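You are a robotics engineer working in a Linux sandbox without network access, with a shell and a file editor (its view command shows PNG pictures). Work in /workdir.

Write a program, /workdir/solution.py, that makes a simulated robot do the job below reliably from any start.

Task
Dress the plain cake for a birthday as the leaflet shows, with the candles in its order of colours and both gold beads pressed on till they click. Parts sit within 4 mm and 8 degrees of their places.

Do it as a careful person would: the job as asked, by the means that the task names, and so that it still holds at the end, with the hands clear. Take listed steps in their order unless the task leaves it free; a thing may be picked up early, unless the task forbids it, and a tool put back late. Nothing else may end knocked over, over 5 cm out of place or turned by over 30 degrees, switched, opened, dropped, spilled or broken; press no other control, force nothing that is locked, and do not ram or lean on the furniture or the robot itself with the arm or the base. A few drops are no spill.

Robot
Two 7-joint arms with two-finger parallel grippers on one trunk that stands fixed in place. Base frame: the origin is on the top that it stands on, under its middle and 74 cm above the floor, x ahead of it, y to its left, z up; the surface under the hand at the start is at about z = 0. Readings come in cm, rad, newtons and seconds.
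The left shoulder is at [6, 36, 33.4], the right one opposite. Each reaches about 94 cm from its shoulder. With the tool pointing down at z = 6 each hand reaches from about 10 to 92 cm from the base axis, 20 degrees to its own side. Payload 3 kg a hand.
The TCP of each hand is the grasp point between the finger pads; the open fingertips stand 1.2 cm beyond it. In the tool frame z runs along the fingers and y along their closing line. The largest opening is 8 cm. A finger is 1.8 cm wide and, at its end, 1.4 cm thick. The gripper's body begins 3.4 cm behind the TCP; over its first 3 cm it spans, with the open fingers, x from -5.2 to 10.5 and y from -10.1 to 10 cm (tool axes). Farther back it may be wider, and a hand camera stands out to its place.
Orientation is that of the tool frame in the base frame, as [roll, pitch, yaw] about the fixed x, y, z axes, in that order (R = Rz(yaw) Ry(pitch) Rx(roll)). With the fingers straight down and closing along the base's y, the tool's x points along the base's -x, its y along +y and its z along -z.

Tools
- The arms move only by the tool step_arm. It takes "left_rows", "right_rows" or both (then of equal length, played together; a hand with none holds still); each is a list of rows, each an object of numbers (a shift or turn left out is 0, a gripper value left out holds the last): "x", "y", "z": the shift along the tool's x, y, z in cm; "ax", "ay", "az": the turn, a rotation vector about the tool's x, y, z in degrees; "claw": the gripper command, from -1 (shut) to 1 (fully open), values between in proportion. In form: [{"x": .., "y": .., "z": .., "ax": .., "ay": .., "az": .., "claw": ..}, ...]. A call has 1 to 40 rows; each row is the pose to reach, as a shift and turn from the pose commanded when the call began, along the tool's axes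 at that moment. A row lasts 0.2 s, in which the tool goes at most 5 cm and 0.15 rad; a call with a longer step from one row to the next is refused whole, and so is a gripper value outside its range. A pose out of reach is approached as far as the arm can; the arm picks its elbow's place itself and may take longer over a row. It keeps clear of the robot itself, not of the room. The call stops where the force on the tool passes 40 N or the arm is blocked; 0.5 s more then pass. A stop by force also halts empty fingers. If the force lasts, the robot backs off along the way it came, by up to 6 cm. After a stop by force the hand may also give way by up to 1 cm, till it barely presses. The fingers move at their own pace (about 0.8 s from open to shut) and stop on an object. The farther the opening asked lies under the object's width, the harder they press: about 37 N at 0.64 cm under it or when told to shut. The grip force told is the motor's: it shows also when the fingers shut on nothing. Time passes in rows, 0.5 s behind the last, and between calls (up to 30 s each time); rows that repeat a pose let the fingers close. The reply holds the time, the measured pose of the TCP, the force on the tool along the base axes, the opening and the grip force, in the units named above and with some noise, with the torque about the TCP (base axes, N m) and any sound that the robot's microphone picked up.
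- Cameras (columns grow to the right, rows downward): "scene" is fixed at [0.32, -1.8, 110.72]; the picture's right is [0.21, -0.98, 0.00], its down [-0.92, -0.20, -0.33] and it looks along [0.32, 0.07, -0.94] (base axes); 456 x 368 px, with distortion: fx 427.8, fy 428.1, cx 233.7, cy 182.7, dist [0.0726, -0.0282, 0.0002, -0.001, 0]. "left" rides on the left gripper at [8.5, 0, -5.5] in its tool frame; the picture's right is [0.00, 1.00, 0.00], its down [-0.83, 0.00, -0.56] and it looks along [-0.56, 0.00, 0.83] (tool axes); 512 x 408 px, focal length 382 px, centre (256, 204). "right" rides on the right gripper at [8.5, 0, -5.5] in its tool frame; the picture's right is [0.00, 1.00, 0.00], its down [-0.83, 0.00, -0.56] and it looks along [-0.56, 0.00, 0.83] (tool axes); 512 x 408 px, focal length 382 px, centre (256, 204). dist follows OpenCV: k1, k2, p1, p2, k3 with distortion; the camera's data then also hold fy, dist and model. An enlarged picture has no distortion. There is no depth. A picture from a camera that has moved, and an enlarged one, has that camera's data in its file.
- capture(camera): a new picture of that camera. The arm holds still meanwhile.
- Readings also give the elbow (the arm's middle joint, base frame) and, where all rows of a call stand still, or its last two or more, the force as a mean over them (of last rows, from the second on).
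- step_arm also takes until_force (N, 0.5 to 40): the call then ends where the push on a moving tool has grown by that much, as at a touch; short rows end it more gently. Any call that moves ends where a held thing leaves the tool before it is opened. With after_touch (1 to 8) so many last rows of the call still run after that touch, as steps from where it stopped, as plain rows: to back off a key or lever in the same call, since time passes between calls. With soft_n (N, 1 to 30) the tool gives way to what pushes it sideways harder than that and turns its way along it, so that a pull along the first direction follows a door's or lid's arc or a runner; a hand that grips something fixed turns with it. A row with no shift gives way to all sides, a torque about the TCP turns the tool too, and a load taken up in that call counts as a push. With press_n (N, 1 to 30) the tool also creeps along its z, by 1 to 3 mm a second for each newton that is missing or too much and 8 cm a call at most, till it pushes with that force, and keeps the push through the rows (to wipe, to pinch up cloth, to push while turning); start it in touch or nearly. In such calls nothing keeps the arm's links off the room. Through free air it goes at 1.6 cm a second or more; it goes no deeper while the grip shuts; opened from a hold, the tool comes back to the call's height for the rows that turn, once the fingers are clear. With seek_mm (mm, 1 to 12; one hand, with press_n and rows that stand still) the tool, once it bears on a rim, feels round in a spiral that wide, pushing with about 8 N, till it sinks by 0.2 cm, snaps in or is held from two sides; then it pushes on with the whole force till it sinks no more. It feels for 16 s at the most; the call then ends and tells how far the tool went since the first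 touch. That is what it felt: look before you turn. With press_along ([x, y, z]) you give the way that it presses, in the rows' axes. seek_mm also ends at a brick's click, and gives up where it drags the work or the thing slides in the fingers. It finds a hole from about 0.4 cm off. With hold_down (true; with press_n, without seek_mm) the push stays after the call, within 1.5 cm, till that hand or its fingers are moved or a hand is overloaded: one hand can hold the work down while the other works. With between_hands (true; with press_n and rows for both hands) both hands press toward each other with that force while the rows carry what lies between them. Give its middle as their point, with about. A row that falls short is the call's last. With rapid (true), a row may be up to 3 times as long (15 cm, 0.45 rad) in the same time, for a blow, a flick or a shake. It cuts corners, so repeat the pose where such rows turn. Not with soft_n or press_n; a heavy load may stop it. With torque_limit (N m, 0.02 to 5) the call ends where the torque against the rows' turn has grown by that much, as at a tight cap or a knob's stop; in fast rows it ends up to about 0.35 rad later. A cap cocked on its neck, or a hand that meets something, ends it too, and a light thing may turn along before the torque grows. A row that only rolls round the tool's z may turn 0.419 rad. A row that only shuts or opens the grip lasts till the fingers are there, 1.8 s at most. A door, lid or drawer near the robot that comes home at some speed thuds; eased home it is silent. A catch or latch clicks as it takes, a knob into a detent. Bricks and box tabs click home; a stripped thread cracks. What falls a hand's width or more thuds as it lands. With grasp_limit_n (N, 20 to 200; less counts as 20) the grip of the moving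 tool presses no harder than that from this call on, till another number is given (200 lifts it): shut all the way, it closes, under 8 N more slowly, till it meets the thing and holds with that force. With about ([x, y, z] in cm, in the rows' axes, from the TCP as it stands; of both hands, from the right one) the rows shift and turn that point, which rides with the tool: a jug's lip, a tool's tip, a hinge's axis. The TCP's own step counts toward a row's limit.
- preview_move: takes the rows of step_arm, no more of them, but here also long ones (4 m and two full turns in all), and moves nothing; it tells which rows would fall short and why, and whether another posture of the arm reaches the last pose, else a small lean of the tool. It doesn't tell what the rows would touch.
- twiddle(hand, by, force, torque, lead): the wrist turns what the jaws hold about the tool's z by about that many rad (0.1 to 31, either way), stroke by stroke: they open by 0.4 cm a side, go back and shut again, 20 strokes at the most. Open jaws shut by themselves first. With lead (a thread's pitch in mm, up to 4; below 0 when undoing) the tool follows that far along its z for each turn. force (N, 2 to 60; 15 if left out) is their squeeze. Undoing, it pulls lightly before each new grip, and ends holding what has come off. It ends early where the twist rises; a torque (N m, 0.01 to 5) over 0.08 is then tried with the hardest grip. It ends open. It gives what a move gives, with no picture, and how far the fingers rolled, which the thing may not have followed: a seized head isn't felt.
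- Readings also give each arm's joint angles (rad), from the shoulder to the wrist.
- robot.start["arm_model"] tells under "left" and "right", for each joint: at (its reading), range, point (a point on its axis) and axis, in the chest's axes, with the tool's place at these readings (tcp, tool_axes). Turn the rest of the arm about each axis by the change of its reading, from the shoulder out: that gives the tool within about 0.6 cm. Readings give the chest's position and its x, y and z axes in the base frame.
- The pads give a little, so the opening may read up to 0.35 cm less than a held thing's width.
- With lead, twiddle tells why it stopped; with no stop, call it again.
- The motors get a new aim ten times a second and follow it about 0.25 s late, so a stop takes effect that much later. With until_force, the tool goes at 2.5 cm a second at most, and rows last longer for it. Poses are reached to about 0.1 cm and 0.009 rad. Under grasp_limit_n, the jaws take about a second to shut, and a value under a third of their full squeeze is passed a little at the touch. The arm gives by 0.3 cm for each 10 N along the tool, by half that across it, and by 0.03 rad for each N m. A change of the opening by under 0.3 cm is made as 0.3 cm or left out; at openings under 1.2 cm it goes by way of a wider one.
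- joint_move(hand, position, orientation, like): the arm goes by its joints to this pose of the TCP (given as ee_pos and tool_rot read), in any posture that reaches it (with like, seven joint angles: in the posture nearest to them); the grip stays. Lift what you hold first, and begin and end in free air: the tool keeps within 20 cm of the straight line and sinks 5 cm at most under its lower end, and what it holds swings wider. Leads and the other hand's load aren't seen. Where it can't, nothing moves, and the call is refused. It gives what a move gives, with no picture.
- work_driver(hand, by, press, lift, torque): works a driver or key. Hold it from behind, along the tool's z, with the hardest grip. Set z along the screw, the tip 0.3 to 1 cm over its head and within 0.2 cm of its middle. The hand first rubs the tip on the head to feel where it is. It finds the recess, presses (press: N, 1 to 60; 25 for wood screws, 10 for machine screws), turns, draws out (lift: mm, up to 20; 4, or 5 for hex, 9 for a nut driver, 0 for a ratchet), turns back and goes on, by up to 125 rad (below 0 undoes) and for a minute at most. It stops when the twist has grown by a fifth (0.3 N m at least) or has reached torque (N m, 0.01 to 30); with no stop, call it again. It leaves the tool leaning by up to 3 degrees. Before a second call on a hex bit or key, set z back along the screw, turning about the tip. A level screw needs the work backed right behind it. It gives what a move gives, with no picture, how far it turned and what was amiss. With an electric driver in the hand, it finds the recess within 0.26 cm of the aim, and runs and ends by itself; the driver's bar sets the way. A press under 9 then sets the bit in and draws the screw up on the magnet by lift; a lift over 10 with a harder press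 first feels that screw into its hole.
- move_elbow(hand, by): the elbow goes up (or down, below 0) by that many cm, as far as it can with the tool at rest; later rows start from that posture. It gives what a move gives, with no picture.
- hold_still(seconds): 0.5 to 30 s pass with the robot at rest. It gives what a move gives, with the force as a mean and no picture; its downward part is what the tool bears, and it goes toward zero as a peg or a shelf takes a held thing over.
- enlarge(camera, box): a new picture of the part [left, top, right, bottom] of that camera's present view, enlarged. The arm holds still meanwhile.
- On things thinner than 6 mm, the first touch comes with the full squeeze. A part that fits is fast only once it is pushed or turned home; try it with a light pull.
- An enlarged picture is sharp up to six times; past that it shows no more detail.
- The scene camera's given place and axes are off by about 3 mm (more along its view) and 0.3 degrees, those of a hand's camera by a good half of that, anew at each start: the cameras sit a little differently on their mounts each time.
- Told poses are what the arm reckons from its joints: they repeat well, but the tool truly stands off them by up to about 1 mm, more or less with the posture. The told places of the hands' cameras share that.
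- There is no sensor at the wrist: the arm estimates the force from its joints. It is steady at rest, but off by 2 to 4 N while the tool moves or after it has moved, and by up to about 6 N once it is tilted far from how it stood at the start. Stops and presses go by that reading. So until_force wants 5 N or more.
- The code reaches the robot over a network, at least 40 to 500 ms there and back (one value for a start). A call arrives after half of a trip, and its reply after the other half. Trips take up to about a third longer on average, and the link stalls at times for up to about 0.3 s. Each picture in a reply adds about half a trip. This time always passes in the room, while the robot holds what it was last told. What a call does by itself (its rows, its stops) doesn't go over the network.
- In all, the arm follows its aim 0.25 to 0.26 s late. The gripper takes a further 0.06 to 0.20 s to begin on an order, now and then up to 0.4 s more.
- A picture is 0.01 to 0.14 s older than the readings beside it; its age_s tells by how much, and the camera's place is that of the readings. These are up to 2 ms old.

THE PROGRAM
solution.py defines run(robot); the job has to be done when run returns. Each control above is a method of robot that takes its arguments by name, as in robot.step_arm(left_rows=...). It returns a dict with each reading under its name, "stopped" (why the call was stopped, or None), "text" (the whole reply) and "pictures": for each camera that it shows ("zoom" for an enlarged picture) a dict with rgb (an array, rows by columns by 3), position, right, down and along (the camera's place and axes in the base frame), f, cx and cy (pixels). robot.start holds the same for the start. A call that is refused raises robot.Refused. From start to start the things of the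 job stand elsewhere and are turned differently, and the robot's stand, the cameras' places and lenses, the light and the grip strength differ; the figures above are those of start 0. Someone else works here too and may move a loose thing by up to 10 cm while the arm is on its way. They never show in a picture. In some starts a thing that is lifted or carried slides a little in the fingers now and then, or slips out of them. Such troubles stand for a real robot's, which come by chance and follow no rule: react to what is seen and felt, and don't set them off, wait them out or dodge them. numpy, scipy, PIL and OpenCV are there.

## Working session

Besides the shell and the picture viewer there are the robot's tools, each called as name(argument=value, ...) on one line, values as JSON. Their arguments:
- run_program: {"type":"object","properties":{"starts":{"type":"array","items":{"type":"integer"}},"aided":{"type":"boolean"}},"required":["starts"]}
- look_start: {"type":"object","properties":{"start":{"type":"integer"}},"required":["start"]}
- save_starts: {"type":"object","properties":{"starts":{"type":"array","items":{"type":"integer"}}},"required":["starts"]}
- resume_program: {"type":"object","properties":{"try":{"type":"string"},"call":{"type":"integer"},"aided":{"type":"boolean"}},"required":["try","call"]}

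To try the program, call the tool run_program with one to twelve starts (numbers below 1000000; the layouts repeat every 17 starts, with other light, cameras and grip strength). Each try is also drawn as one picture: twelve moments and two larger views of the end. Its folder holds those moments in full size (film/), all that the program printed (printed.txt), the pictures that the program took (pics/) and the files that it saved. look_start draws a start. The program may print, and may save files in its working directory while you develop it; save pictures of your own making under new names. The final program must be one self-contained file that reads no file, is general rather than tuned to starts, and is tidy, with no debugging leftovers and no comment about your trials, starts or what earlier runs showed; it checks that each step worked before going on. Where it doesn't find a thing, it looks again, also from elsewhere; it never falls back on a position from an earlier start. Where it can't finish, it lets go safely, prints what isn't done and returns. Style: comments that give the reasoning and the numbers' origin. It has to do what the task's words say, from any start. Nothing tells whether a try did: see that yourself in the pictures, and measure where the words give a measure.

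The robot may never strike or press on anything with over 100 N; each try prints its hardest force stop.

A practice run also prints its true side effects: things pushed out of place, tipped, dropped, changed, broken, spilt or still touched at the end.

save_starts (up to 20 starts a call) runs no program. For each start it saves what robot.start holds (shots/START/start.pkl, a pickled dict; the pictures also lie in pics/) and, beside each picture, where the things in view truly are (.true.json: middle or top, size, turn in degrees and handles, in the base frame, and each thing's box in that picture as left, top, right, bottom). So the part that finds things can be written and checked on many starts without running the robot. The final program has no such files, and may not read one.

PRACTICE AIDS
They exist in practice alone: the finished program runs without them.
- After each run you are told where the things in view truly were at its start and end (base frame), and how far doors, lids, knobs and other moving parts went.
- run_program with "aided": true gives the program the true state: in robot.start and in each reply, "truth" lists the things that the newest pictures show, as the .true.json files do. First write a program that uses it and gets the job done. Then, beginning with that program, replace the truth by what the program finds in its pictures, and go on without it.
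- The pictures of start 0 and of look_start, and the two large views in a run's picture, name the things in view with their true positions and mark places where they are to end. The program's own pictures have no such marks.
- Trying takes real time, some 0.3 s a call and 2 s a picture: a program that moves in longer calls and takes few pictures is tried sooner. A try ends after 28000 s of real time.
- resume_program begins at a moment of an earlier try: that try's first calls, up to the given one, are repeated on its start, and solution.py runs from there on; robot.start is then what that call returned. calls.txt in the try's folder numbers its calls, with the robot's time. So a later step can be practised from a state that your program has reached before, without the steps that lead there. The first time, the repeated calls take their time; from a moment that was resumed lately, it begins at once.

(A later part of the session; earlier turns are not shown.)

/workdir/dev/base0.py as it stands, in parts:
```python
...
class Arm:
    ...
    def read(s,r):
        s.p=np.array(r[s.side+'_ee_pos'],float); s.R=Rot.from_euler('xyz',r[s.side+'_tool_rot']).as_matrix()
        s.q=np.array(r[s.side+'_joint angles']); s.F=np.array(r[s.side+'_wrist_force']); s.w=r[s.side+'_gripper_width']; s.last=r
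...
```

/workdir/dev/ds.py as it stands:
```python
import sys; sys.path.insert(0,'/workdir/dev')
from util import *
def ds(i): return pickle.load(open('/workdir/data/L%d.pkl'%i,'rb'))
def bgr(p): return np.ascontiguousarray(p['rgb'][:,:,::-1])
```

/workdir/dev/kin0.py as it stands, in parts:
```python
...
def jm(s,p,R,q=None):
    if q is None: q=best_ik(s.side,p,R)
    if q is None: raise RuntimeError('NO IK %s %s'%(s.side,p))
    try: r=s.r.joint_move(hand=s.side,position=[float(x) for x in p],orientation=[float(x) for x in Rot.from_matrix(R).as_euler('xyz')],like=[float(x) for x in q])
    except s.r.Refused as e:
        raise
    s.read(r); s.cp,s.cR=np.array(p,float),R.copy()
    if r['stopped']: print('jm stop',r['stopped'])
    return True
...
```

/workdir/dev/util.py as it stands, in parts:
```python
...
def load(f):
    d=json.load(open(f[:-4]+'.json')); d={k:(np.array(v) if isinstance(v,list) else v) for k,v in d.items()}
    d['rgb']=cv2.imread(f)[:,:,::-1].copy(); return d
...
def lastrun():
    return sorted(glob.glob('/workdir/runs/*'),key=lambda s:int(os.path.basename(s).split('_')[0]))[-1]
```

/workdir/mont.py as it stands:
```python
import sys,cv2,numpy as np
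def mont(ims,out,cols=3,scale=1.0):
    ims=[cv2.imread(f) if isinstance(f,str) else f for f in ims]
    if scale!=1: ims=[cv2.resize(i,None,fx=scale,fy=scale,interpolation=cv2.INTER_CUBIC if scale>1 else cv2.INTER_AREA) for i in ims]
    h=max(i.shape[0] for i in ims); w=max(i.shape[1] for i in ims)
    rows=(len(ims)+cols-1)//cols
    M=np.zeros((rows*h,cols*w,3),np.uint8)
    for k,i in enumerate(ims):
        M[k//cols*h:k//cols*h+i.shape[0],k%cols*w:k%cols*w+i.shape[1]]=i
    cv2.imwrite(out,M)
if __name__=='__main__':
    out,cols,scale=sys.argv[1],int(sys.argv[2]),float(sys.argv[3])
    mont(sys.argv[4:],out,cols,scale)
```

View /workdir/v/a.png

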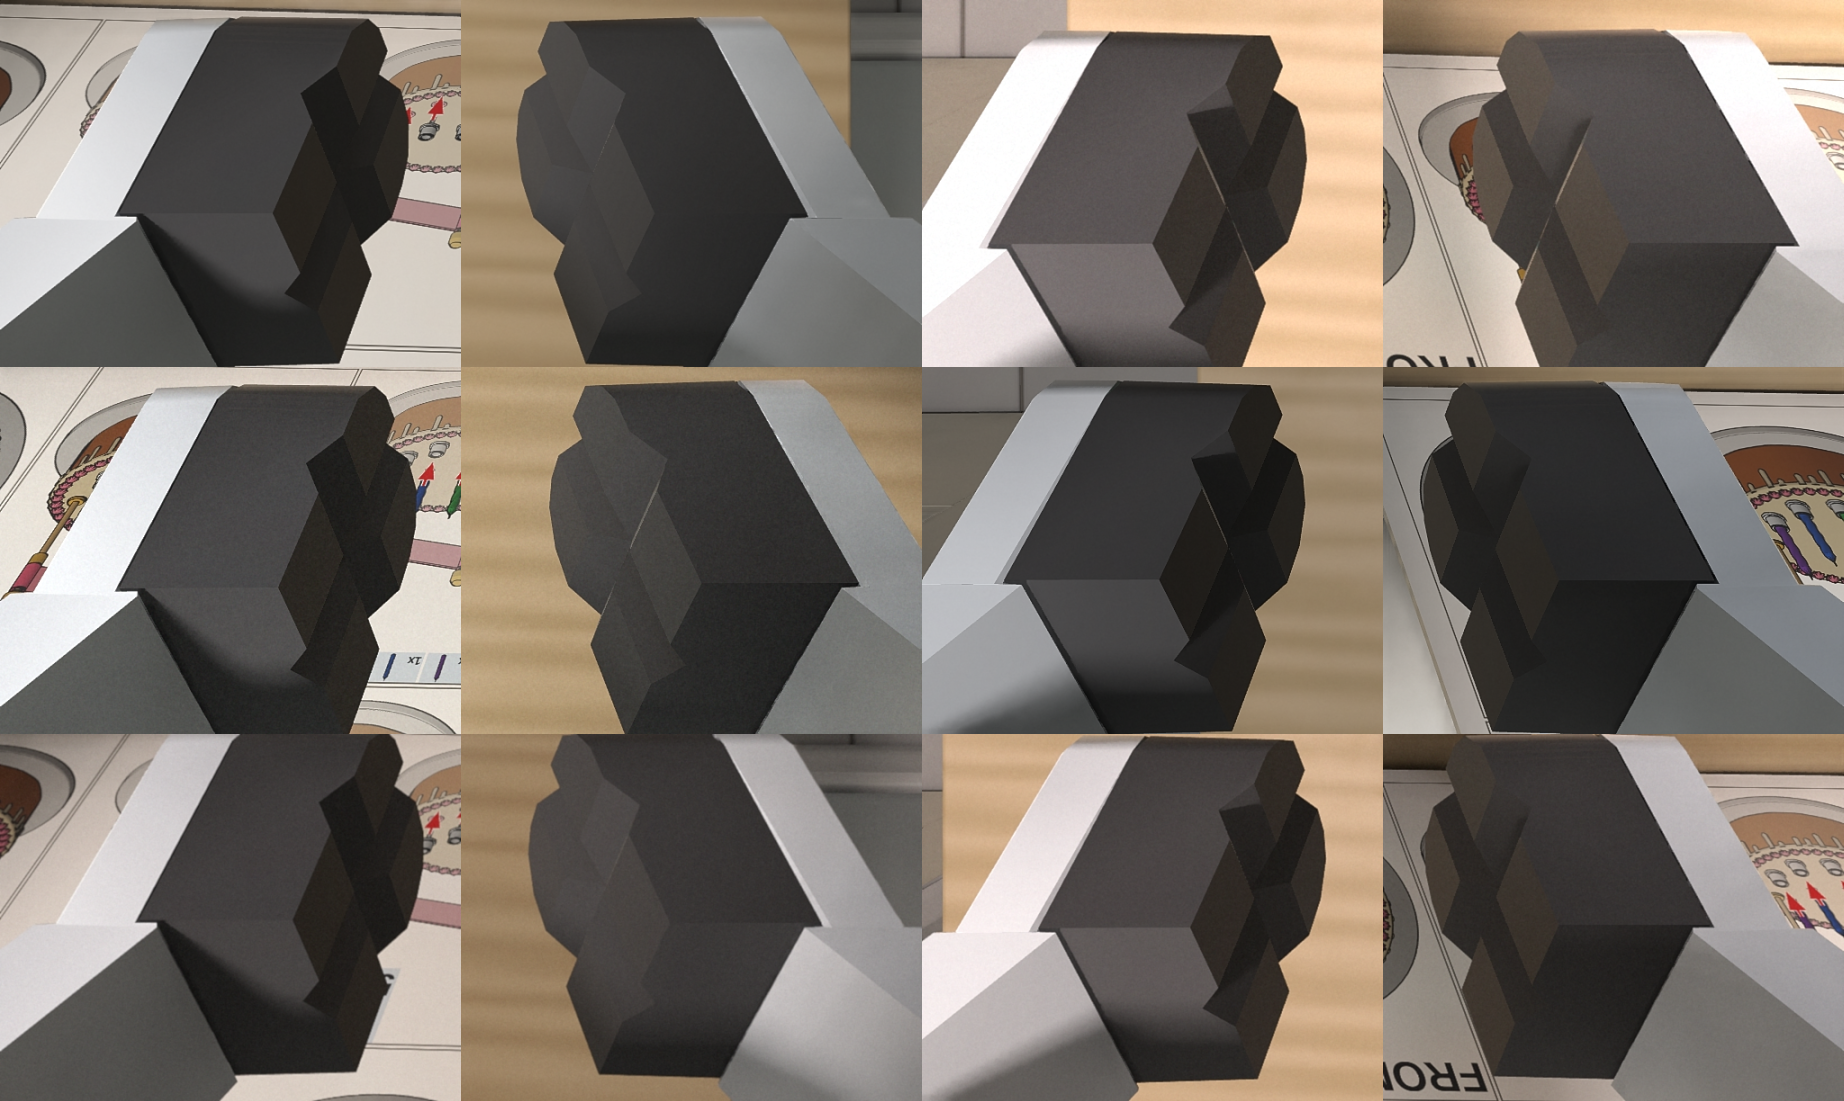

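View /workdir/v/b.png

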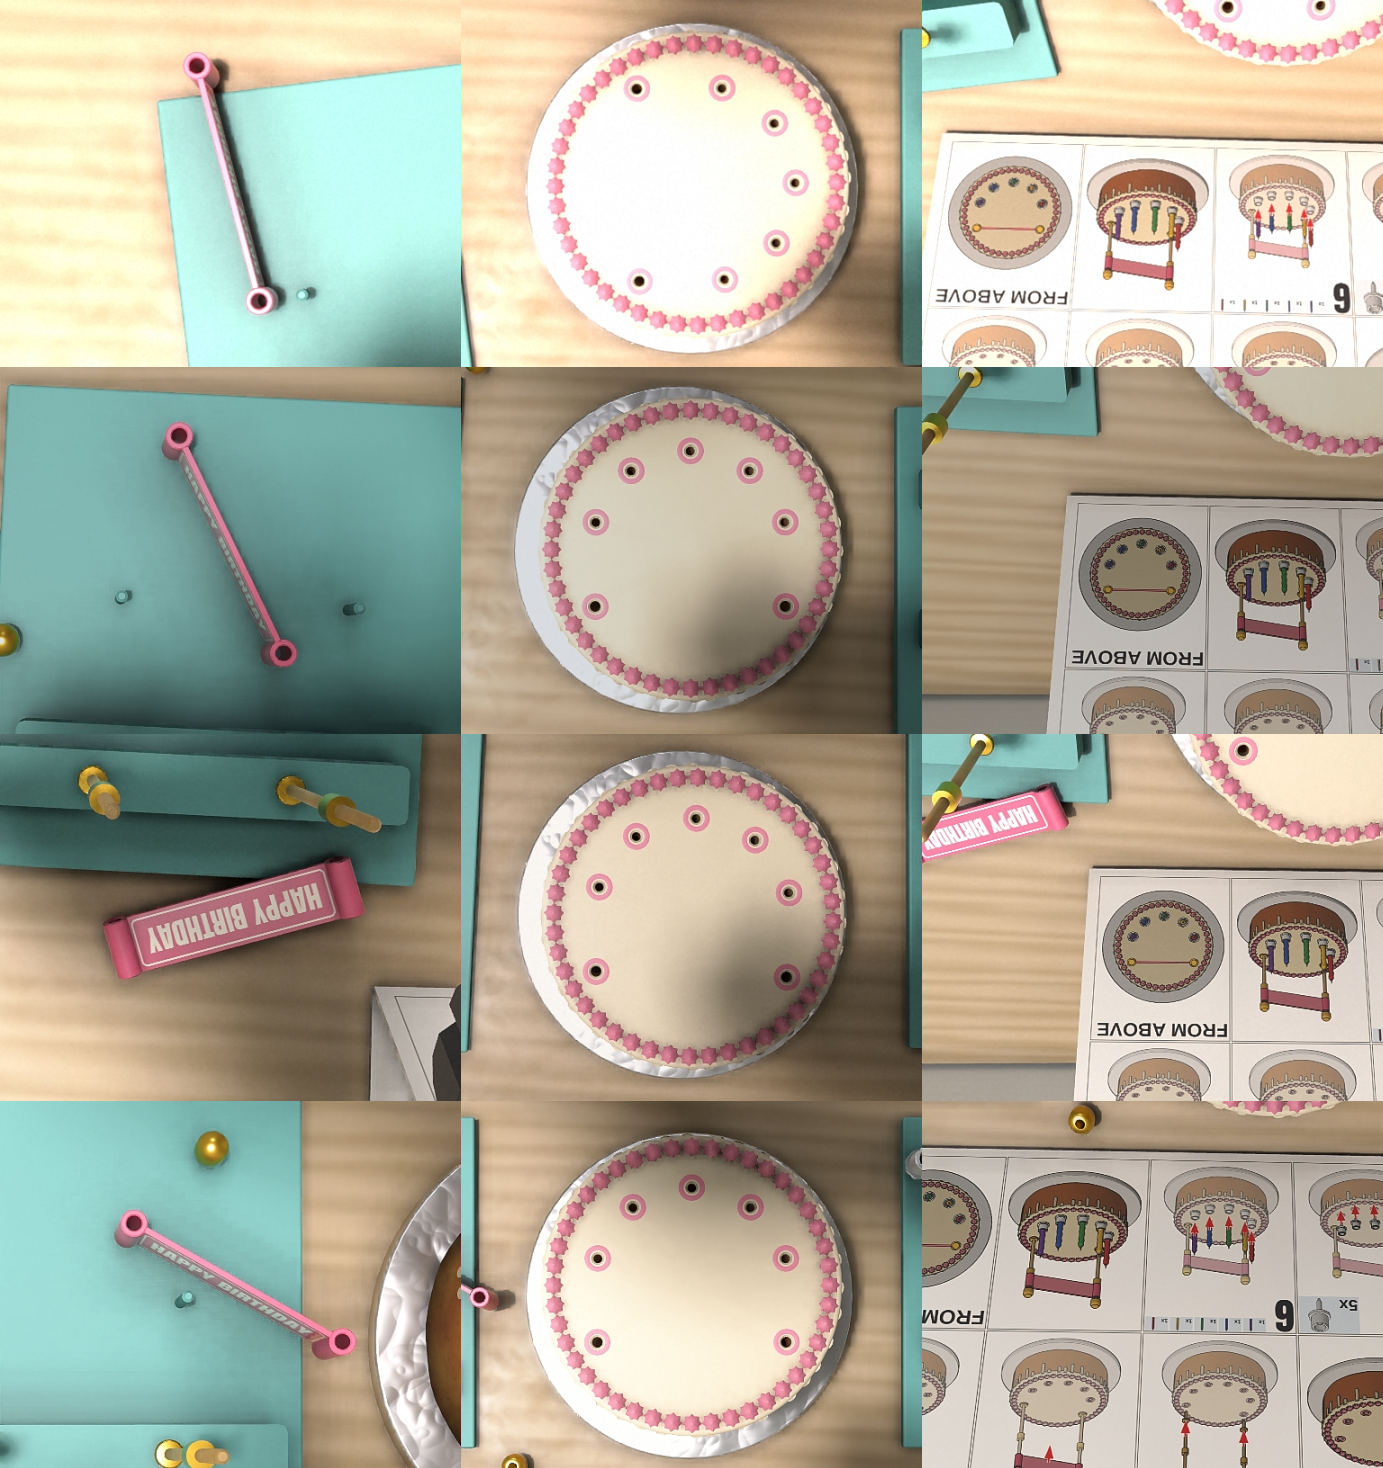

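```bash
cd /workdir; for r in 005 006 007 008 009 010 011 012; do echo $r $(ls runs/${r}_start0/pics/*.png | xargs -n1 basename | tr '\n' ' '); done; python3 - <<'E'
import glob,sys
sys.path.insert(0,'/workdir')
from mont import mont
import cv2
fs=[f for r in ('003','004','005','006','007','008','009','010','011','012') for f in sorted(glob.glob(f'/workdir/runs/{r}_start0/pics/*zoom*.png'))]
ims=[]
for f in fs:
    im=cv2.imread(f); cv2.putText(im,f.split('/')[3][:3]+'/'+f.split('/')[-1][:3],(5,45),0,1.6,(255,0,0),4); ims.append(im)
print(len(ims)); mont(ims,'v/a.png',10,0.38)
E
```

```text
005 000_left.png 000_right.png 000_scene.png 006_left.png 007_zoom.png 009_left.png 010_zoom.png 014_left.png 015_zoom.png 018_left.png 019_zoom.png 023_zoom.png 024_right.png 025_zoom.png 027_zoom.png 028_right.png 031_zoom.png 033_left.png 042_left.png 044_left.png
006 000_left.png 000_right.png 000_scene.png 003_zoom.png 007_left.png 008_zoom.png 011_left.png 012_zoom.png 013_zoom.png 018_zoom.png 021_zoom.png 023_zoom.png 025_zoom.png 029_zoom.png 030_zoom.png
007 000_left.png 000_right.png 000_scene.png 014_right.png 015_zoom.png 016_zoom.png 017_zoom.png 019_zoom.png 027_zoom.png 030_zoom.png 041_right.png 042_zoom.png 044_zoom.png 051_zoom.png 055_zoom.png 062_right.png 065_right.png 066_zoom.png 068_zoom.png 069_zoom.png 083_zoom.png
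008 062_right.png 066_right.png 067_zoom.png 069_zoom.png 070_zoom.png 080_zoom.png
009 086_zoom.png 091_right.png 092_zoom.png 096_right.png 098_zoom.png 102_zoom.png 106_zoom.png 109_zoom.png 113_zoom.png 117_zoom.png
010 099_right.png 100_zoom.png 104_right.png 106_zoom.png 109_zoom.png 113_zoom.png 117_zoom.png 120_zoom.png 122_zoom.png 126_zoom.png
011 127_zoom.png 138_left.png 139_zoom.png 146_right.png 148_right.png 153_right.png 154_zoom.png 156_left.png 162_left.png 163_zoom.png 169_left.png 170_zoom.png 172_zoom.png 176_zoom.png 183_left.png 184_zoom.png 186_zoom.png 189_zoom.png 198_zoom.png
012 199_zoom.png 204_zoom.png 206_left.png 207_zoom.png 211_zoom.png 212_zoom.png 214_zoom.png 215_zoom.png 223_zoom.png 224_zoom.png
92
```

View /workdir/v/a.png

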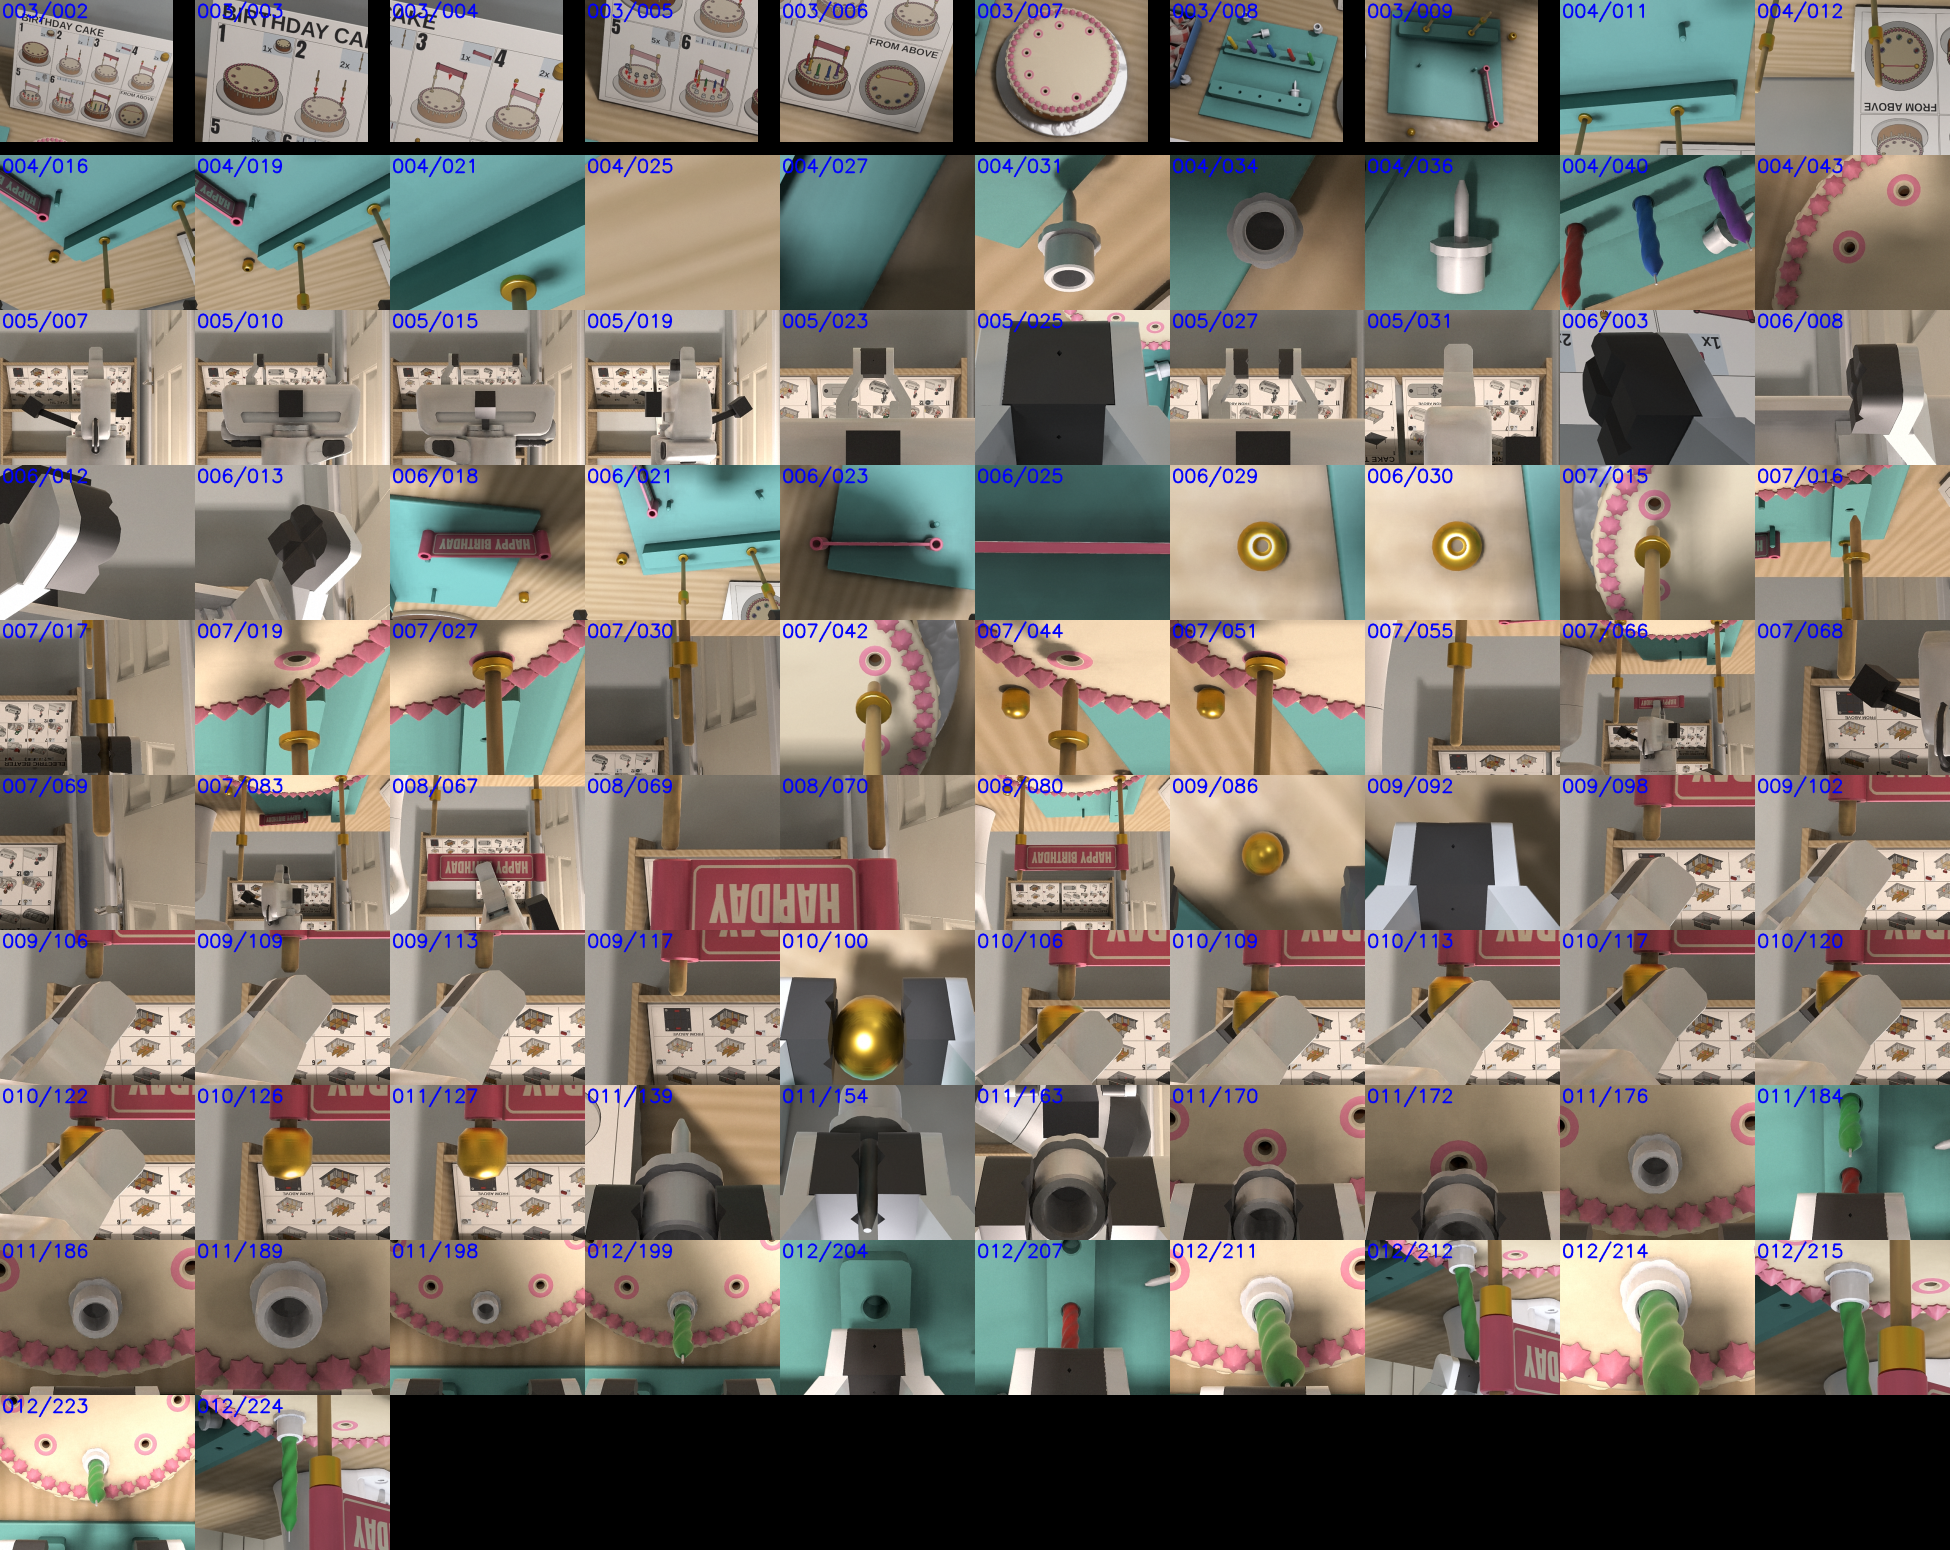

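```bash
cd /workdir; mkdir -p src; cat > src/p1_base.py <<'E'
import heapq
import itertools

import cv2
import numpy as np
from scipy.spatial.transform import Rotation

# ---------------------------------------------------------------- geometry
# Lengths are in cm, angles in rad unless written with DEG. A pose is a 4 x 4 matrix.

DEG = np.pi / 180
EX, EY, EZ = np.eye(3)
norm = np.linalg.norm


class Trouble(Exception):
    """A step did not work out; the caller looks again and tries anew."""


def unit(v):
    v = np.asarray(v, float)
    return v / (norm(v, axis=-1, keepdims=True) + 1e-12)


def turn(vector):
    return Rotation.from_rotvec(vector).as_matrix()


def turn_z(angle):
    c, s, o = np.cos(angle), np.sin(angle), np.zeros(np.shape(angle))
    return np.stack([c, -s, o, s, c, o, o, o, o + 1], -1).reshape(np.shape(angle) + (3, 3))


def turn_y(angle):
    c, s, o = np.cos(angle), np.sin(angle), np.zeros(np.shape(angle))
    return np.stack([c, o, s, o, o + 1, o, -s, o, c], -1).reshape(np.shape(angle) + (3, 3))


def pose(position=(0, 0, 0), rotation=np.eye(3)):
    position, rotation = np.asarray(position, float), np.asarray(rotation, float)
    out = np.zeros(np.broadcast_shapes(position.shape[:-1], rotation.shape[:-2]) + (4, 4))
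    out[..., :3, :3], out[..., :3, 3], out[..., 3, 3] = rotation, position, 1
    return out


def inverse(T):
    back = np.swapaxes(T[..., :3, :3], -1, -2)
    return pose(-(back @ T[..., :3, 3:])[..., 0], back)


def apply(T, points):
    """Points (n x 3, or one) moved by a pose or by a stack of poses."""
    points = np.asarray(points, float)
    if points.ndim == 1:
        return T[..., :3, :3] @ points + T[..., :3, 3]
    return points @ np.swapaxes(T[..., :3, :3], -1, -2) + T[..., None, :3, 3]


def shifted(T, by):
    out = np.array(T)
    out[..., :3, 3] += by
    return out


def angle_between(a, b):
    return np.arccos(np.clip(np.sum(unit(a) * unit(b), -1), -1, 1))


def least_turn(a, b):
    """The shortest rotation that takes direction a to direction b."""
    axis = np.cross(a, b)
    if norm(axis) < 1e-6:
        axis = np.cross(a, EX if abs(a[0]) < 0.9 else EY)
    return turn(unit(axis) * angle_between(a, b))


def direction(azimuth, from_up):
    return np.array([np.cos(azimuth) * np.sin(from_up), np.sin(azimuth) * np.sin(from_up), np.cos(from_up)])


def corners(low, high):
    return np.array(list(itertools.product(*zip(low, high))), float)


def along_line(a, b, step):
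    """Points from a to b, at most step apart."""
    return np.linspace(a, b, int(np.ceil(norm(np.subtract(b, a)) / step)) + 1)


E
cat > src/p2_fit.py <<'E'
# ---------------------------------------------------------------- edge models
# Things are found by laying the edges of a model over a picture and moving the model till they agree.

class Lathe:
    """A solid of revolution about z. Its profile runs from the axis at the foot round to the axis at the top.

    A profile row is (radius, height, crease, rough): crease weighs the circle there where it is no outline
    (0: not seen), and rough is how far the real surface strays from the model up to the next row.
    """
    CELL = 0.02

    def __init__(self, profile, at=(0, 0, 0)):
        self.r, self.z, self.crease, self.rough = np.array(profile, float).T
        self.at = np.array(at, float)
        self.normal = unit(np.stack([np.diff(self.z), -np.diff(self.r)], 1))
        self.radius, self.low, self.high = self.r.max(), self.z.min(), self.z.max()
        outline = np.stack([self.r, self.z - self.low], 1) / self.CELL
        section = np.zeros(np.ceil(outline.max(0)[::-1]).astype(int) + 2, np.uint8)
        cv2.fillPoly(section, [np.round(outline).astype(np.int32)], 1)
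        # Shrunk by two cells, so that a point on the surface does not hide itself.
        self.section = cv2.erode(np.pad(section, ((2, 0), (0, 0))), np.ones((5, 5), np.uint8))[2:] > 0

    def edges(self, eye, step):
        """Rows of (point, tangent, weight, rough) for outlines and creases, hidden or not."""
        eye = eye - self.at
        reach, bearing = np.hypot(eye[0], eye[1]) + 1e-9, np.arctan2(eye[1], eye[0])
        out, up = self.normal.T
        # A face is turned to the eye where out * reach * cos(azimuth - bearing) exceeds this.
        level = out * self.r[:-1] + up * (self.z[:-1] - eye[2])
        rows = []
        for i in np.flatnonzero(np.abs(level) < out * reach):
            count = max(1, round(np.hypot(self.r[i + 1] - self.r[i], self.z[i + 1] - self.z[i]) / step))
            for azimuth in bearing + np.arccos(level[i] / (out[i] * reach)) * np.array([1, -1]):
                a, b = ([self.r[k] * np.cos(azimuth), self.r[k] * np.sin(azimuth), self.z[k]] for k in (i, i + 1))
                rows.append(line_edges(a, b, count, 1, self.rough[i]))
        for i in range(1, len(self.r) - 1):
            circle = circle_edges((0, 0, self.z[i]), self.r[i], step, 1, max(self.rough[i - 1:i + 1]))
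            toward = (circle[:, 0] * eye[0] + circle[:, 1] * eye[1]) / self.r[i]
            before, after = out[i - 1] * toward > level[i - 1], out[i] * toward > level[i]
            convex = out[i - 1] * up[i] > up[i - 1] * out[i]
            circle[:, 6] = np.where(before & after, self.crease[i], (before ^ after) & convex)
            rows.append(circle[circle[:, 6] > 0])
        rows = np.vstack(rows)
        rows[:, :3] += self.at
        return rows

    def hides(self, points, eye):
        start, way = points - self.at, unit(eye - points)
        near, far = slab(start, way, (-self.radius, -self.radius, self.low), (self.radius, self.radius, self.high))
        hidden = np.zeros(len(points), bool)
        hit = far > near
        t = near[hit, None] + (far - near)[hit, None] * np.linspace(0.02, 0.98, 32)
        p = start[hit, None] + way[hit, None] * t[..., None]
        row = np.clip(np.round((p[..., 2] - self.low) / self.CELL).astype(int), 0, len(self.section) - 1)
        column = np.round(np.hypot(p[..., 0], p[..., 1]) / self.CELL).astype(int)
        hidden[hit] = self.section[row, np.minimum(column, self.section.shape[1] - 1)].any(1)
        return hidden


class Block:
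    """A box that hides what lies behind it."""

    def __init__(self, low, high):
        self.low, self.high = np.array(low, float), np.array(high, float)

    def hides(self, points, eye):
        near, far = slab(points, unit(eye - points), self.low + 0.02, self.high - 0.02)
        return (far > near) & (near < norm(eye - points, axis=1))


def slab(start, way, low, high):
    """How far along each ray it enters and leaves a box."""
    way = np.where(np.abs(way) < 1e-9, 1e-9, way)
    a, b = (np.asarray(low) - start) / way, (np.asarray(high) - start) / way
    return np.maximum(np.minimum(a, b).max(1), 0), np.maximum(a, b).min(1)


def line_edges(a, b, count, weight, rough):
    a, b = np.asarray(a, float), np.asarray(b, float)
    rows = np.empty((count, 8))
    rows[:, :3] = a + (b - a) * ((np.arange(count) + 0.5) / count)[:, None]
    rows[:, 3:6], rows[:, 6], rows[:, 7] = (b - a) / count, weight, rough
    return rows


def circle_edges(centre, radius, step, weight, rough):
    count = max(8, round(2 * np.pi * radius / step))
    a = np.arange(count) * 2 * np.pi / count
    rows = np.zeros((count, 8))
    rows[:, 0], rows[:, 1] = radius * np.cos(a), radius * np.sin(a)
    rows[:, 3], rows[:, 4] = -rows[:, 1] * 2 * np.pi / count, rows[:, 0] * 2 * np.pi / count
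    rows[:, :3] += centre
    rows[:, 6], rows[:, 7] = weight, rough
    return rows


class Shape:
    """Solids and drawn edges of one rigid thing. grain (cm) is the finest detail needed to recognise it."""

    def __init__(self, centre, grain, step, solids=(), chains=(), circles=(), rough=0.0):
        self.centre, self.grain, self.step, self.solids = np.array(centre, float), grain, step, list(solids)
        drawn = [line_edges(a, b, max(1, round(norm(np.subtract(b, a)) / step)), 1, rough)
                 for chain in chains for a, b in zip(chain, chain[1:])]
        drawn += [circle_edges(at, radius, step, 1, rough) for at, radius in circles]
        self.drawn = np.vstack(drawn + [np.zeros((0, 8))])

    def hides(self, T, points, eye):
        back = inverse(T)
        points, eye = apply(back, points), apply(back, eye)
        hidden = np.zeros(len(points), bool)
        for solid in self.solids:
            hidden |= solid.hides(points, eye)
        return hidden

    def visible_edges(self, T, eye, screens):
        """The edges, in the base frame, that neither the thing itself nor a (shape, pose) in screens hides."""
        own_eye = apply(inverse(T), eye)
        rows = np.vstack([self.drawn] + [s.edges(own_eye, self.step) for s in self.solids if isinstance(s, Lathe)])
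        rows[:, :3], rows[:, 3:6] = apply(T, rows[:, :3]), rows[:, 3:6] @ T[:3, :3].T
        for shape, place in [(self, T)] + screens:
            rows = rows[~shape.hides(place, rows[:, :3], eye)]
        return rows


class View:
    """A picture with its camera's pose (x right, y down, z ahead) and the things known to be in the way."""
    # Brightness and two colour differences. Colour counts more, because shadows change it least.
    CHANNELS = np.array([[1 / 3, 1 / 3, 1 / 3], [1.1, -1.1, 0], [0.55, 0.55, -1.1]], np.float32)

    def __init__(self, rgb, camera, f, middle, screens=()):
        self.rgb, self.camera, self.f, self.middle = rgb, camera, f, np.array(middle, float)
        self.eye, self.size, self.screens = camera[:3, 3], np.array(rgb.shape[1::-1]), list(screens)
        self._levels, self._maps = {}, {}

    def project(self, points):
        p = apply(inverse(self.camera), points)
        return self.middle + self.f * p[..., :2] / np.maximum(p[..., 2:], 0.1)

    def ray(self, pixels):
        p = (np.asarray(pixels, float) - self.middle) / self.f
        return np.concatenate([p, np.ones_like(p[..., :1])], -1) @ self.camera[:3, :3].T

    def on_level(self, pixels, height):
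        ray = self.ray(pixels)
        return self.eye + ray * (height - self.eye[2]) / np.minimum(ray[..., 2:], -1e-3)

    def shows(self, pixels, border=0):
        return ((pixels >= border) & (pixels <= self.size - 1 - border)).all(-1)

    def pixels_per_cm(self, point):
        return self.f / max((point - self.eye) @ self.camera[:3, 2], 1)

    def slopes(self, level):
        """Colour gradients relative to the brightness, in the picture shrunk by 2 ** level."""
        if level not in self._levels:
            small = cv2.resize(self.rgb.astype(np.float32), None, fx=0.5 ** level, fy=0.5 ** level,
                               interpolation=cv2.INTER_AREA)
            image = cv2.GaussianBlur(cv2.transform(small, self.CHANNELS), (0, 0), 0.7 if level else 1.0)
            light = cv2.blur(image[..., 0], (7, 7))[..., None] + 25
            gx, gy = (cv2.Sobel(image, -1, dx, 1 - dx, scale=1 / 8) / light for dx in (1, 0))
            self._levels[level] = np.stack([(gx * gx).sum(2), (gx * gy).sum(2), (gy * gy).sum(2)], -1)
        return self._levels[level]

    def edge_maps(self, level):
        """For 12 directions of an edge's normal: how clearly such an edge runs within a pixel of each place."""
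        if level not in self._maps:
            maps = [clearness(edge_strength(self.slopes(level), np.cos(a), np.sin(a)))
                    for a in np.arange(12) * np.pi / 12]
            self._maps[level] = np.array([cv2.GaussianBlur(m, (0, 0), 0.6) for m in maps], np.float32)
        return self._maps[level]

    def pixel_motion(self, points, pivot):
        """How the pixels of points move with a shift and a small turn about the pivot: n x 2 x 6."""
        p = apply(inverse(self.camera), points)
        axes = self.camera[:3, :3].T
        shift = self.f / p[:, 2, None, None] * (axes[:2] - (p[:, :2] / p[:, 2:])[..., None] * axes[2])
        return np.concatenate([shift, np.cross((points - pivot)[:, None], shift)], 2)


def edge_strength(slopes, nx, ny):
    """The gradient across an edge with this normal, less the gradient along it."""
    xx, xy, yy = np.moveaxis(slopes, -1, 0)
    across = np.maximum(xx * nx * nx + 2 * xy * nx * ny + yy * ny * ny, 0)
    return np.maximum(np.sqrt(across) - 1.5 * np.sqrt(np.maximum(xx + yy - across, 0)), 0)


def clearness(strength):
    """0 for grain and shading (about 1 % a pixel), near 1 for a real edge (5 % and more)."""
    return strength ** 2 / (strength ** 2 + 0.025 ** 2)


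class Estimate:
    """A thing's pose and what is unknown about it.

    The columns of spread are one-sigma changes (shift, then turn about the shape's centre). What no column
    holds stays fixed: that is how "stands on the table" or "lies between the pads" is told to the fit.
    """

    def __init__(self, shape, T, spread):
        self.shape, self.T, self.spread = shape, T, spread
        self.support = 0.0      # the share of the model's visible edges that the last picture bore out
        self.evidence = 0.0     # cm of edge borne out less cm of edge missed, over all pictures

    @classmethod
    def about(cls, shape, T, shift, tilt, axes=np.eye(3)):
        """With these sigmas (one or three each) along and about the given axes."""
        sigmas = np.concatenate([np.broadcast_to(shift, 3), np.broadcast_to(tilt, 3)])
        return cls(shape, T, np.kron(np.eye(2), axes) * sigmas)

    @property
    def centre(self):
        return apply(self.T, self.shape.centre)

    def changed(self, amounts, spread=None):
        change, pivot = self.spread @ amounts, self.centre
        T = pose(pivot + change[:3], turn(change[3:])) @ shifted(self.T, -pivot)
        out = Estimate(self.shape, T, self.spread if spread is None else spread)
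        out.support, out.evidence = self.support, self.evidence
        return out

    def loosened(self, shift, tilt=0.0):
        """The same, less certain by that much."""
        wider = np.hstack([self.spread, Estimate.about(self.shape, self.T, shift, tilt).spread])
        return self.changed(np.zeros(self.spread.shape[1]), np.linalg.qr(wider.T, mode='r').T)

    def in_view(self, view, screens):
        """Visible edges: points, pixels, normals in the picture, weights (cm as seen) and roughness (pixels)."""
        rows = self.shape.visible_edges(self.T, view.eye, view.screens + list(screens))
        pixels = view.project(rows[:, :3])
        rows, pixels = rows[view.shows(pixels, 3)], pixels[view.shows(pixels, 3)]
        run, scale = view.project(rows[:, :3] + rows[:, 3:6]) - pixels, view.pixels_per_cm(self.centre)
        normals = unit(np.stack([run[:, 1], -run[:, 0]], 1))
        return rows[:, :3], pixels, normals, rows[:, 6] * norm(run, axis=1) / scale, rows[:, 7] * scale

    def coarse_level(self, view):
        return int(max(0, np.round(np.log2(view.pixels_per_cm(self.centre) * self.shape.grain))))

    def slid(self, view, screens=()):
        """Shifted across the picture, within three sigmas, to where most edges agree; with a rough score."""
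        level = self.coarse_level(view)
        maps, k = view.edge_maps(level), 0.5 ** level
        _, pixels, normals, weights, _ = self.in_view(view, screens)
        motion = view.pixel_motion(self.centre[None], self.centre)[0] @ self.spread * k
        cover = motion @ motion.T + 0.5 * np.eye(2)
        rx, ry = np.minimum(np.ceil(3 * np.sqrt(np.diag(cover))), 60).astype(int)
        maps = np.pad(maps, ((0, 0), (ry, ry + 1), (rx, rx + 1)))
        bins = np.round(np.arctan2(normals[:, 1], normals[:, 0]) * 12 / np.pi).astype(int) % 12
        score = np.zeros((2 * ry + 1, 2 * rx + 1), np.float32)
        for (x, y), b, w in zip(np.round((pixels + 0.5) * k - 0.5).astype(int), bins, weights):
            score += w * maps[b, y:y + 2 * ry + 1, x:x + 2 * rx + 1]
        shifts = np.stack(np.meshgrid(np.arange(-rx, rx + 1), np.arange(-ry, ry + 1)), -1)
        oddness = (shifts @ np.linalg.inv(cover) * shifts).sum(2)
        score -= (0.35 + 0.01 * oddness) * weights.sum()
        best = np.unravel_index(np.argmax(score), score.shape)
        return motion.T @ np.linalg.solve(cover - 0.49 * np.eye(2), shifts[best]), score[best]

    def fitted(self, views, amounts=None, screens=()):
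        """Moved till its edges lie on those of the views, from coarse to fine (reweighted least squares)."""
        count = self.spread.shape[1]
        amounts = np.zeros(count) if amounts is None else amounts
        for finer, window in ((0, 2.5), (0, 1.5), (1, 2.0), (1, 1.5), (2, 2.0), (3, 1.5), (3, 1.2)):
            now = self.changed(amounts)
            found = [now.offsets(view, screens, max(0, now.coarse_level(view) - finer), window) for view in views]
            motion, offset, weight, clear, scale = (np.concatenate(column) for column in zip(*found))
            motion = motion @ self.spread
            # Neighbouring edge points err alike, so all together count as 30 independent ones.
            trust = 30 * weight * clear / (weight.sum() + 1e-9)
            step = np.zeros(count)
            for width in (3.0, 2.0, 1.5):
                w = trust / (1 + ((offset - motion @ step) / width) ** 2) ** 2
                knowledge = motion.T * w @ motion + np.eye(count)
                step = np.linalg.solve(knowledge, motion.T @ (w * offset) - amounts)
            amounts = amounts + step
        borne_out = weight @ (clear / (1 + ((offset - motion @ step) / 1.5) ** 4))
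        out = self.changed(amounts, self.spread @ np.linalg.cholesky(np.linalg.inv(knowledge)))
        out.support = borne_out / (weight.sum() + 1e-9)
        out.evidence += borne_out - weight.sum() * (0.4 + 0.005 * amounts @ amounts)
        return out

    def offsets(self, view, screens, level, window):
        """For each edge point, how far along its normal the picture's edge lies, in units of the expected error."""
        points, pixels, normals, weights, rough = self.in_view(view, screens)
        if not len(points):
            return np.zeros((0, 6)), *np.zeros((4, 0))
        k = 0.5 ** level
        window, error = np.hypot(window, rough * k), np.hypot(0.7, rough * k)
        steps = np.arange(-int(2.5 * window.max()) - 1, int(2.5 * window.max()) + 2)
        places = (((pixels + 0.5) * k - 0.5)[:, None] + steps[:, None] * normals[:, None]).astype(np.float32)
        slopes = cv2.remap(view.slopes(level), places, None, cv2.INTER_LINEAR)
        strength = edge_strength(slopes, normals[:, :1], normals[:, 1:])
        before, middle, after = strength[:, :-2], strength[:, 1:-1], strength[:, 2:]
        merit = ((middle >= before) & (middle > after)) * clearness(middle) * middle ** 0.3
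        merit *= np.exp(-0.5 * (steps[1:-1] / window[:, None]) ** 2)
        i = np.arange(len(points)), np.argmax(merit, 1)
        peak = 0.5 * (before[i] - after[i]) / np.minimum(before[i] - 2 * middle[i] + after[i], -1e-9)
        offset = steps[1:-1][i[1]] + np.clip(peak, -0.5, 0.5)
        motion = np.einsum('ni,nij->nj', normals, view.pixel_motion(points, self.centre)) * k
        return motion / error[:, None], offset / error, weights, clearness(middle[i]) * (merit[i] > 0), error


def best_fits(guesses, view, keep, screens=()):
    """The guesses that suit the view best after fitting, the best first."""
    slid = [(guess, *guess.slid(view, screens)) for guess in guesses]
    slid.sort(key=lambda entry: -entry[2] - entry[0].evidence)
    fits = [guess.fitted([view], amounts, screens) for guess, amounts, _ in slid[:keep]]
    return sorted(fits, key=lambda fit: -fit.evidence)


E
cat > dev/lib.py <<'E'
import sys,glob,pickle,time,os
sys.path.insert(0,'/workdir'); sys.path.insert(0,'/workdir/dev')
from mont import mont
for _f in sorted(glob.glob('/workdir/src/p*.py')): exec(compile(open(_f).read(),_f,'exec'))
np.set_printoptions(precision=3, suppress=True, linewidth=150)
def ds(i): return pickle.load(open('/workdir/data/L%d.pkl'%i,'rb'))
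def rawview(p,fix=np.eye(4)):
    R=np.stack([p['right'],p['down'],p['along']],1); R=Rotation.from_matrix(R).as_matrix()
    return View(p['rgb'],pose(p['position'],R)@fix,p['f'],(p['cx']-0.5,p['cy']-0.5))
def loadpic(f):
    import json
    d=json.load(open(f[:-4]+'.json')); d={k:(np.array(v) if isinstance(v,list) else v) for k,v in d.items()}
    d['rgb']=cv2.imread(f)[:,:,::-1].copy(); return d
def draw(view,ests,screens=(),k=1,crop=None,text=None):
    im=np.ascontiguousarray(view.rgb[:,:,::-1])
    im=cv2.resize(im,None,fx=k,fy=k,interpolation=cv2.INTER_CUBIC)
    for e in (ests if isinstance(ests,list) else [ests]):
        _,px,n,w,_=e.in_view(view,screens)
        for p in px: cv2.circle(im,tuple(np.round(((p+.5)*k-.5)*16).astype(int)),16,(0,0,255),-1,cv2.LINE_AA,4)
    if crop:
        c=(view.project(e.centre)+.5)*k
        im=cv2.getRectSubPix(im,(crop,crop),(float(round(c[0]))+.5*(1-crop%2),float(round(c[1]))+.5*(1-crop%2)))
    if text: cv2.putText(im,text,(2,12),0,0.42,(255,0,0),1)
    return im
def lastrun():
    return sorted(glob.glob('/workdir/runs/*'),key=lambda s:int(os.path.basename(s).split('_')[0]))[-1]
E
cat > dev/v1.py <<'E'
from lib import *
data,seen=ds(3)
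d=[d for d in data if d['tag']=='fingerR'][0]
im=cv2.resize(np.ascontiguousarray(d['pic']['rgb'][:,:,::-1]),None,fx=2.5,fy=2.5,interpolation=cv2.INTER_CUBIC)
im=((im/255.)**.7*255).astype(np.uint8)
for x in range(0,512,50): cv2.line(im,(int(x*2.5),0),(int(x*2.5),12),(0,0,255)); cv2.putText(im,str(x),(int(x*2.5),25),0,.5,(0,0,255))
cv2.imwrite('v/a.png',im); print({k:v for k,v in d['pic'].items() if k!='rgb'},d['p'],d['R'],d['w'])
cam=rawview(d['pic']).camera; print(inverse(pose(d['p'],d['R']))@cam)
print(open('start0/pics/000_left.json').read())
E
python3 dev/v1.py
```

```text
{'position': array([37.96, 32.04, 55.08]), 'right': array([ 0.001,  1.   , -0.005]), 'down': array([ 1.   , -0.001,  0.001]), 'along': array([ 0.001, -0.005, -1.   ]), 'f': 1526.0, 'cx': -512.0, 'cy': -408.0, 'age_s': 0.036} [41.96 31.96 45.64] [[-0.827  0.002 -0.562]
 [ 0.004  1.    -0.002]
 [ 0.562 -0.004 -0.827]] 8.0
[[-0.    -0.827 -0.563  8.615]
 [ 1.     0.001 -0.001  0.036]
 [ 0.001 -0.563  0.827 -5.559]
 [ 0.     0.     0.     1.   ]]
{"position": [41.18, 24.46, 38.29], "right": [0.001, 1.0, 0.0002], "down": [0.8268, -0.0009, 0.5624], "along": [0.5624, -0.0004, -0.8269], "f": 381.5, "cx": 256.0, "cy": 204.0, "age_s": 0.097}
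```

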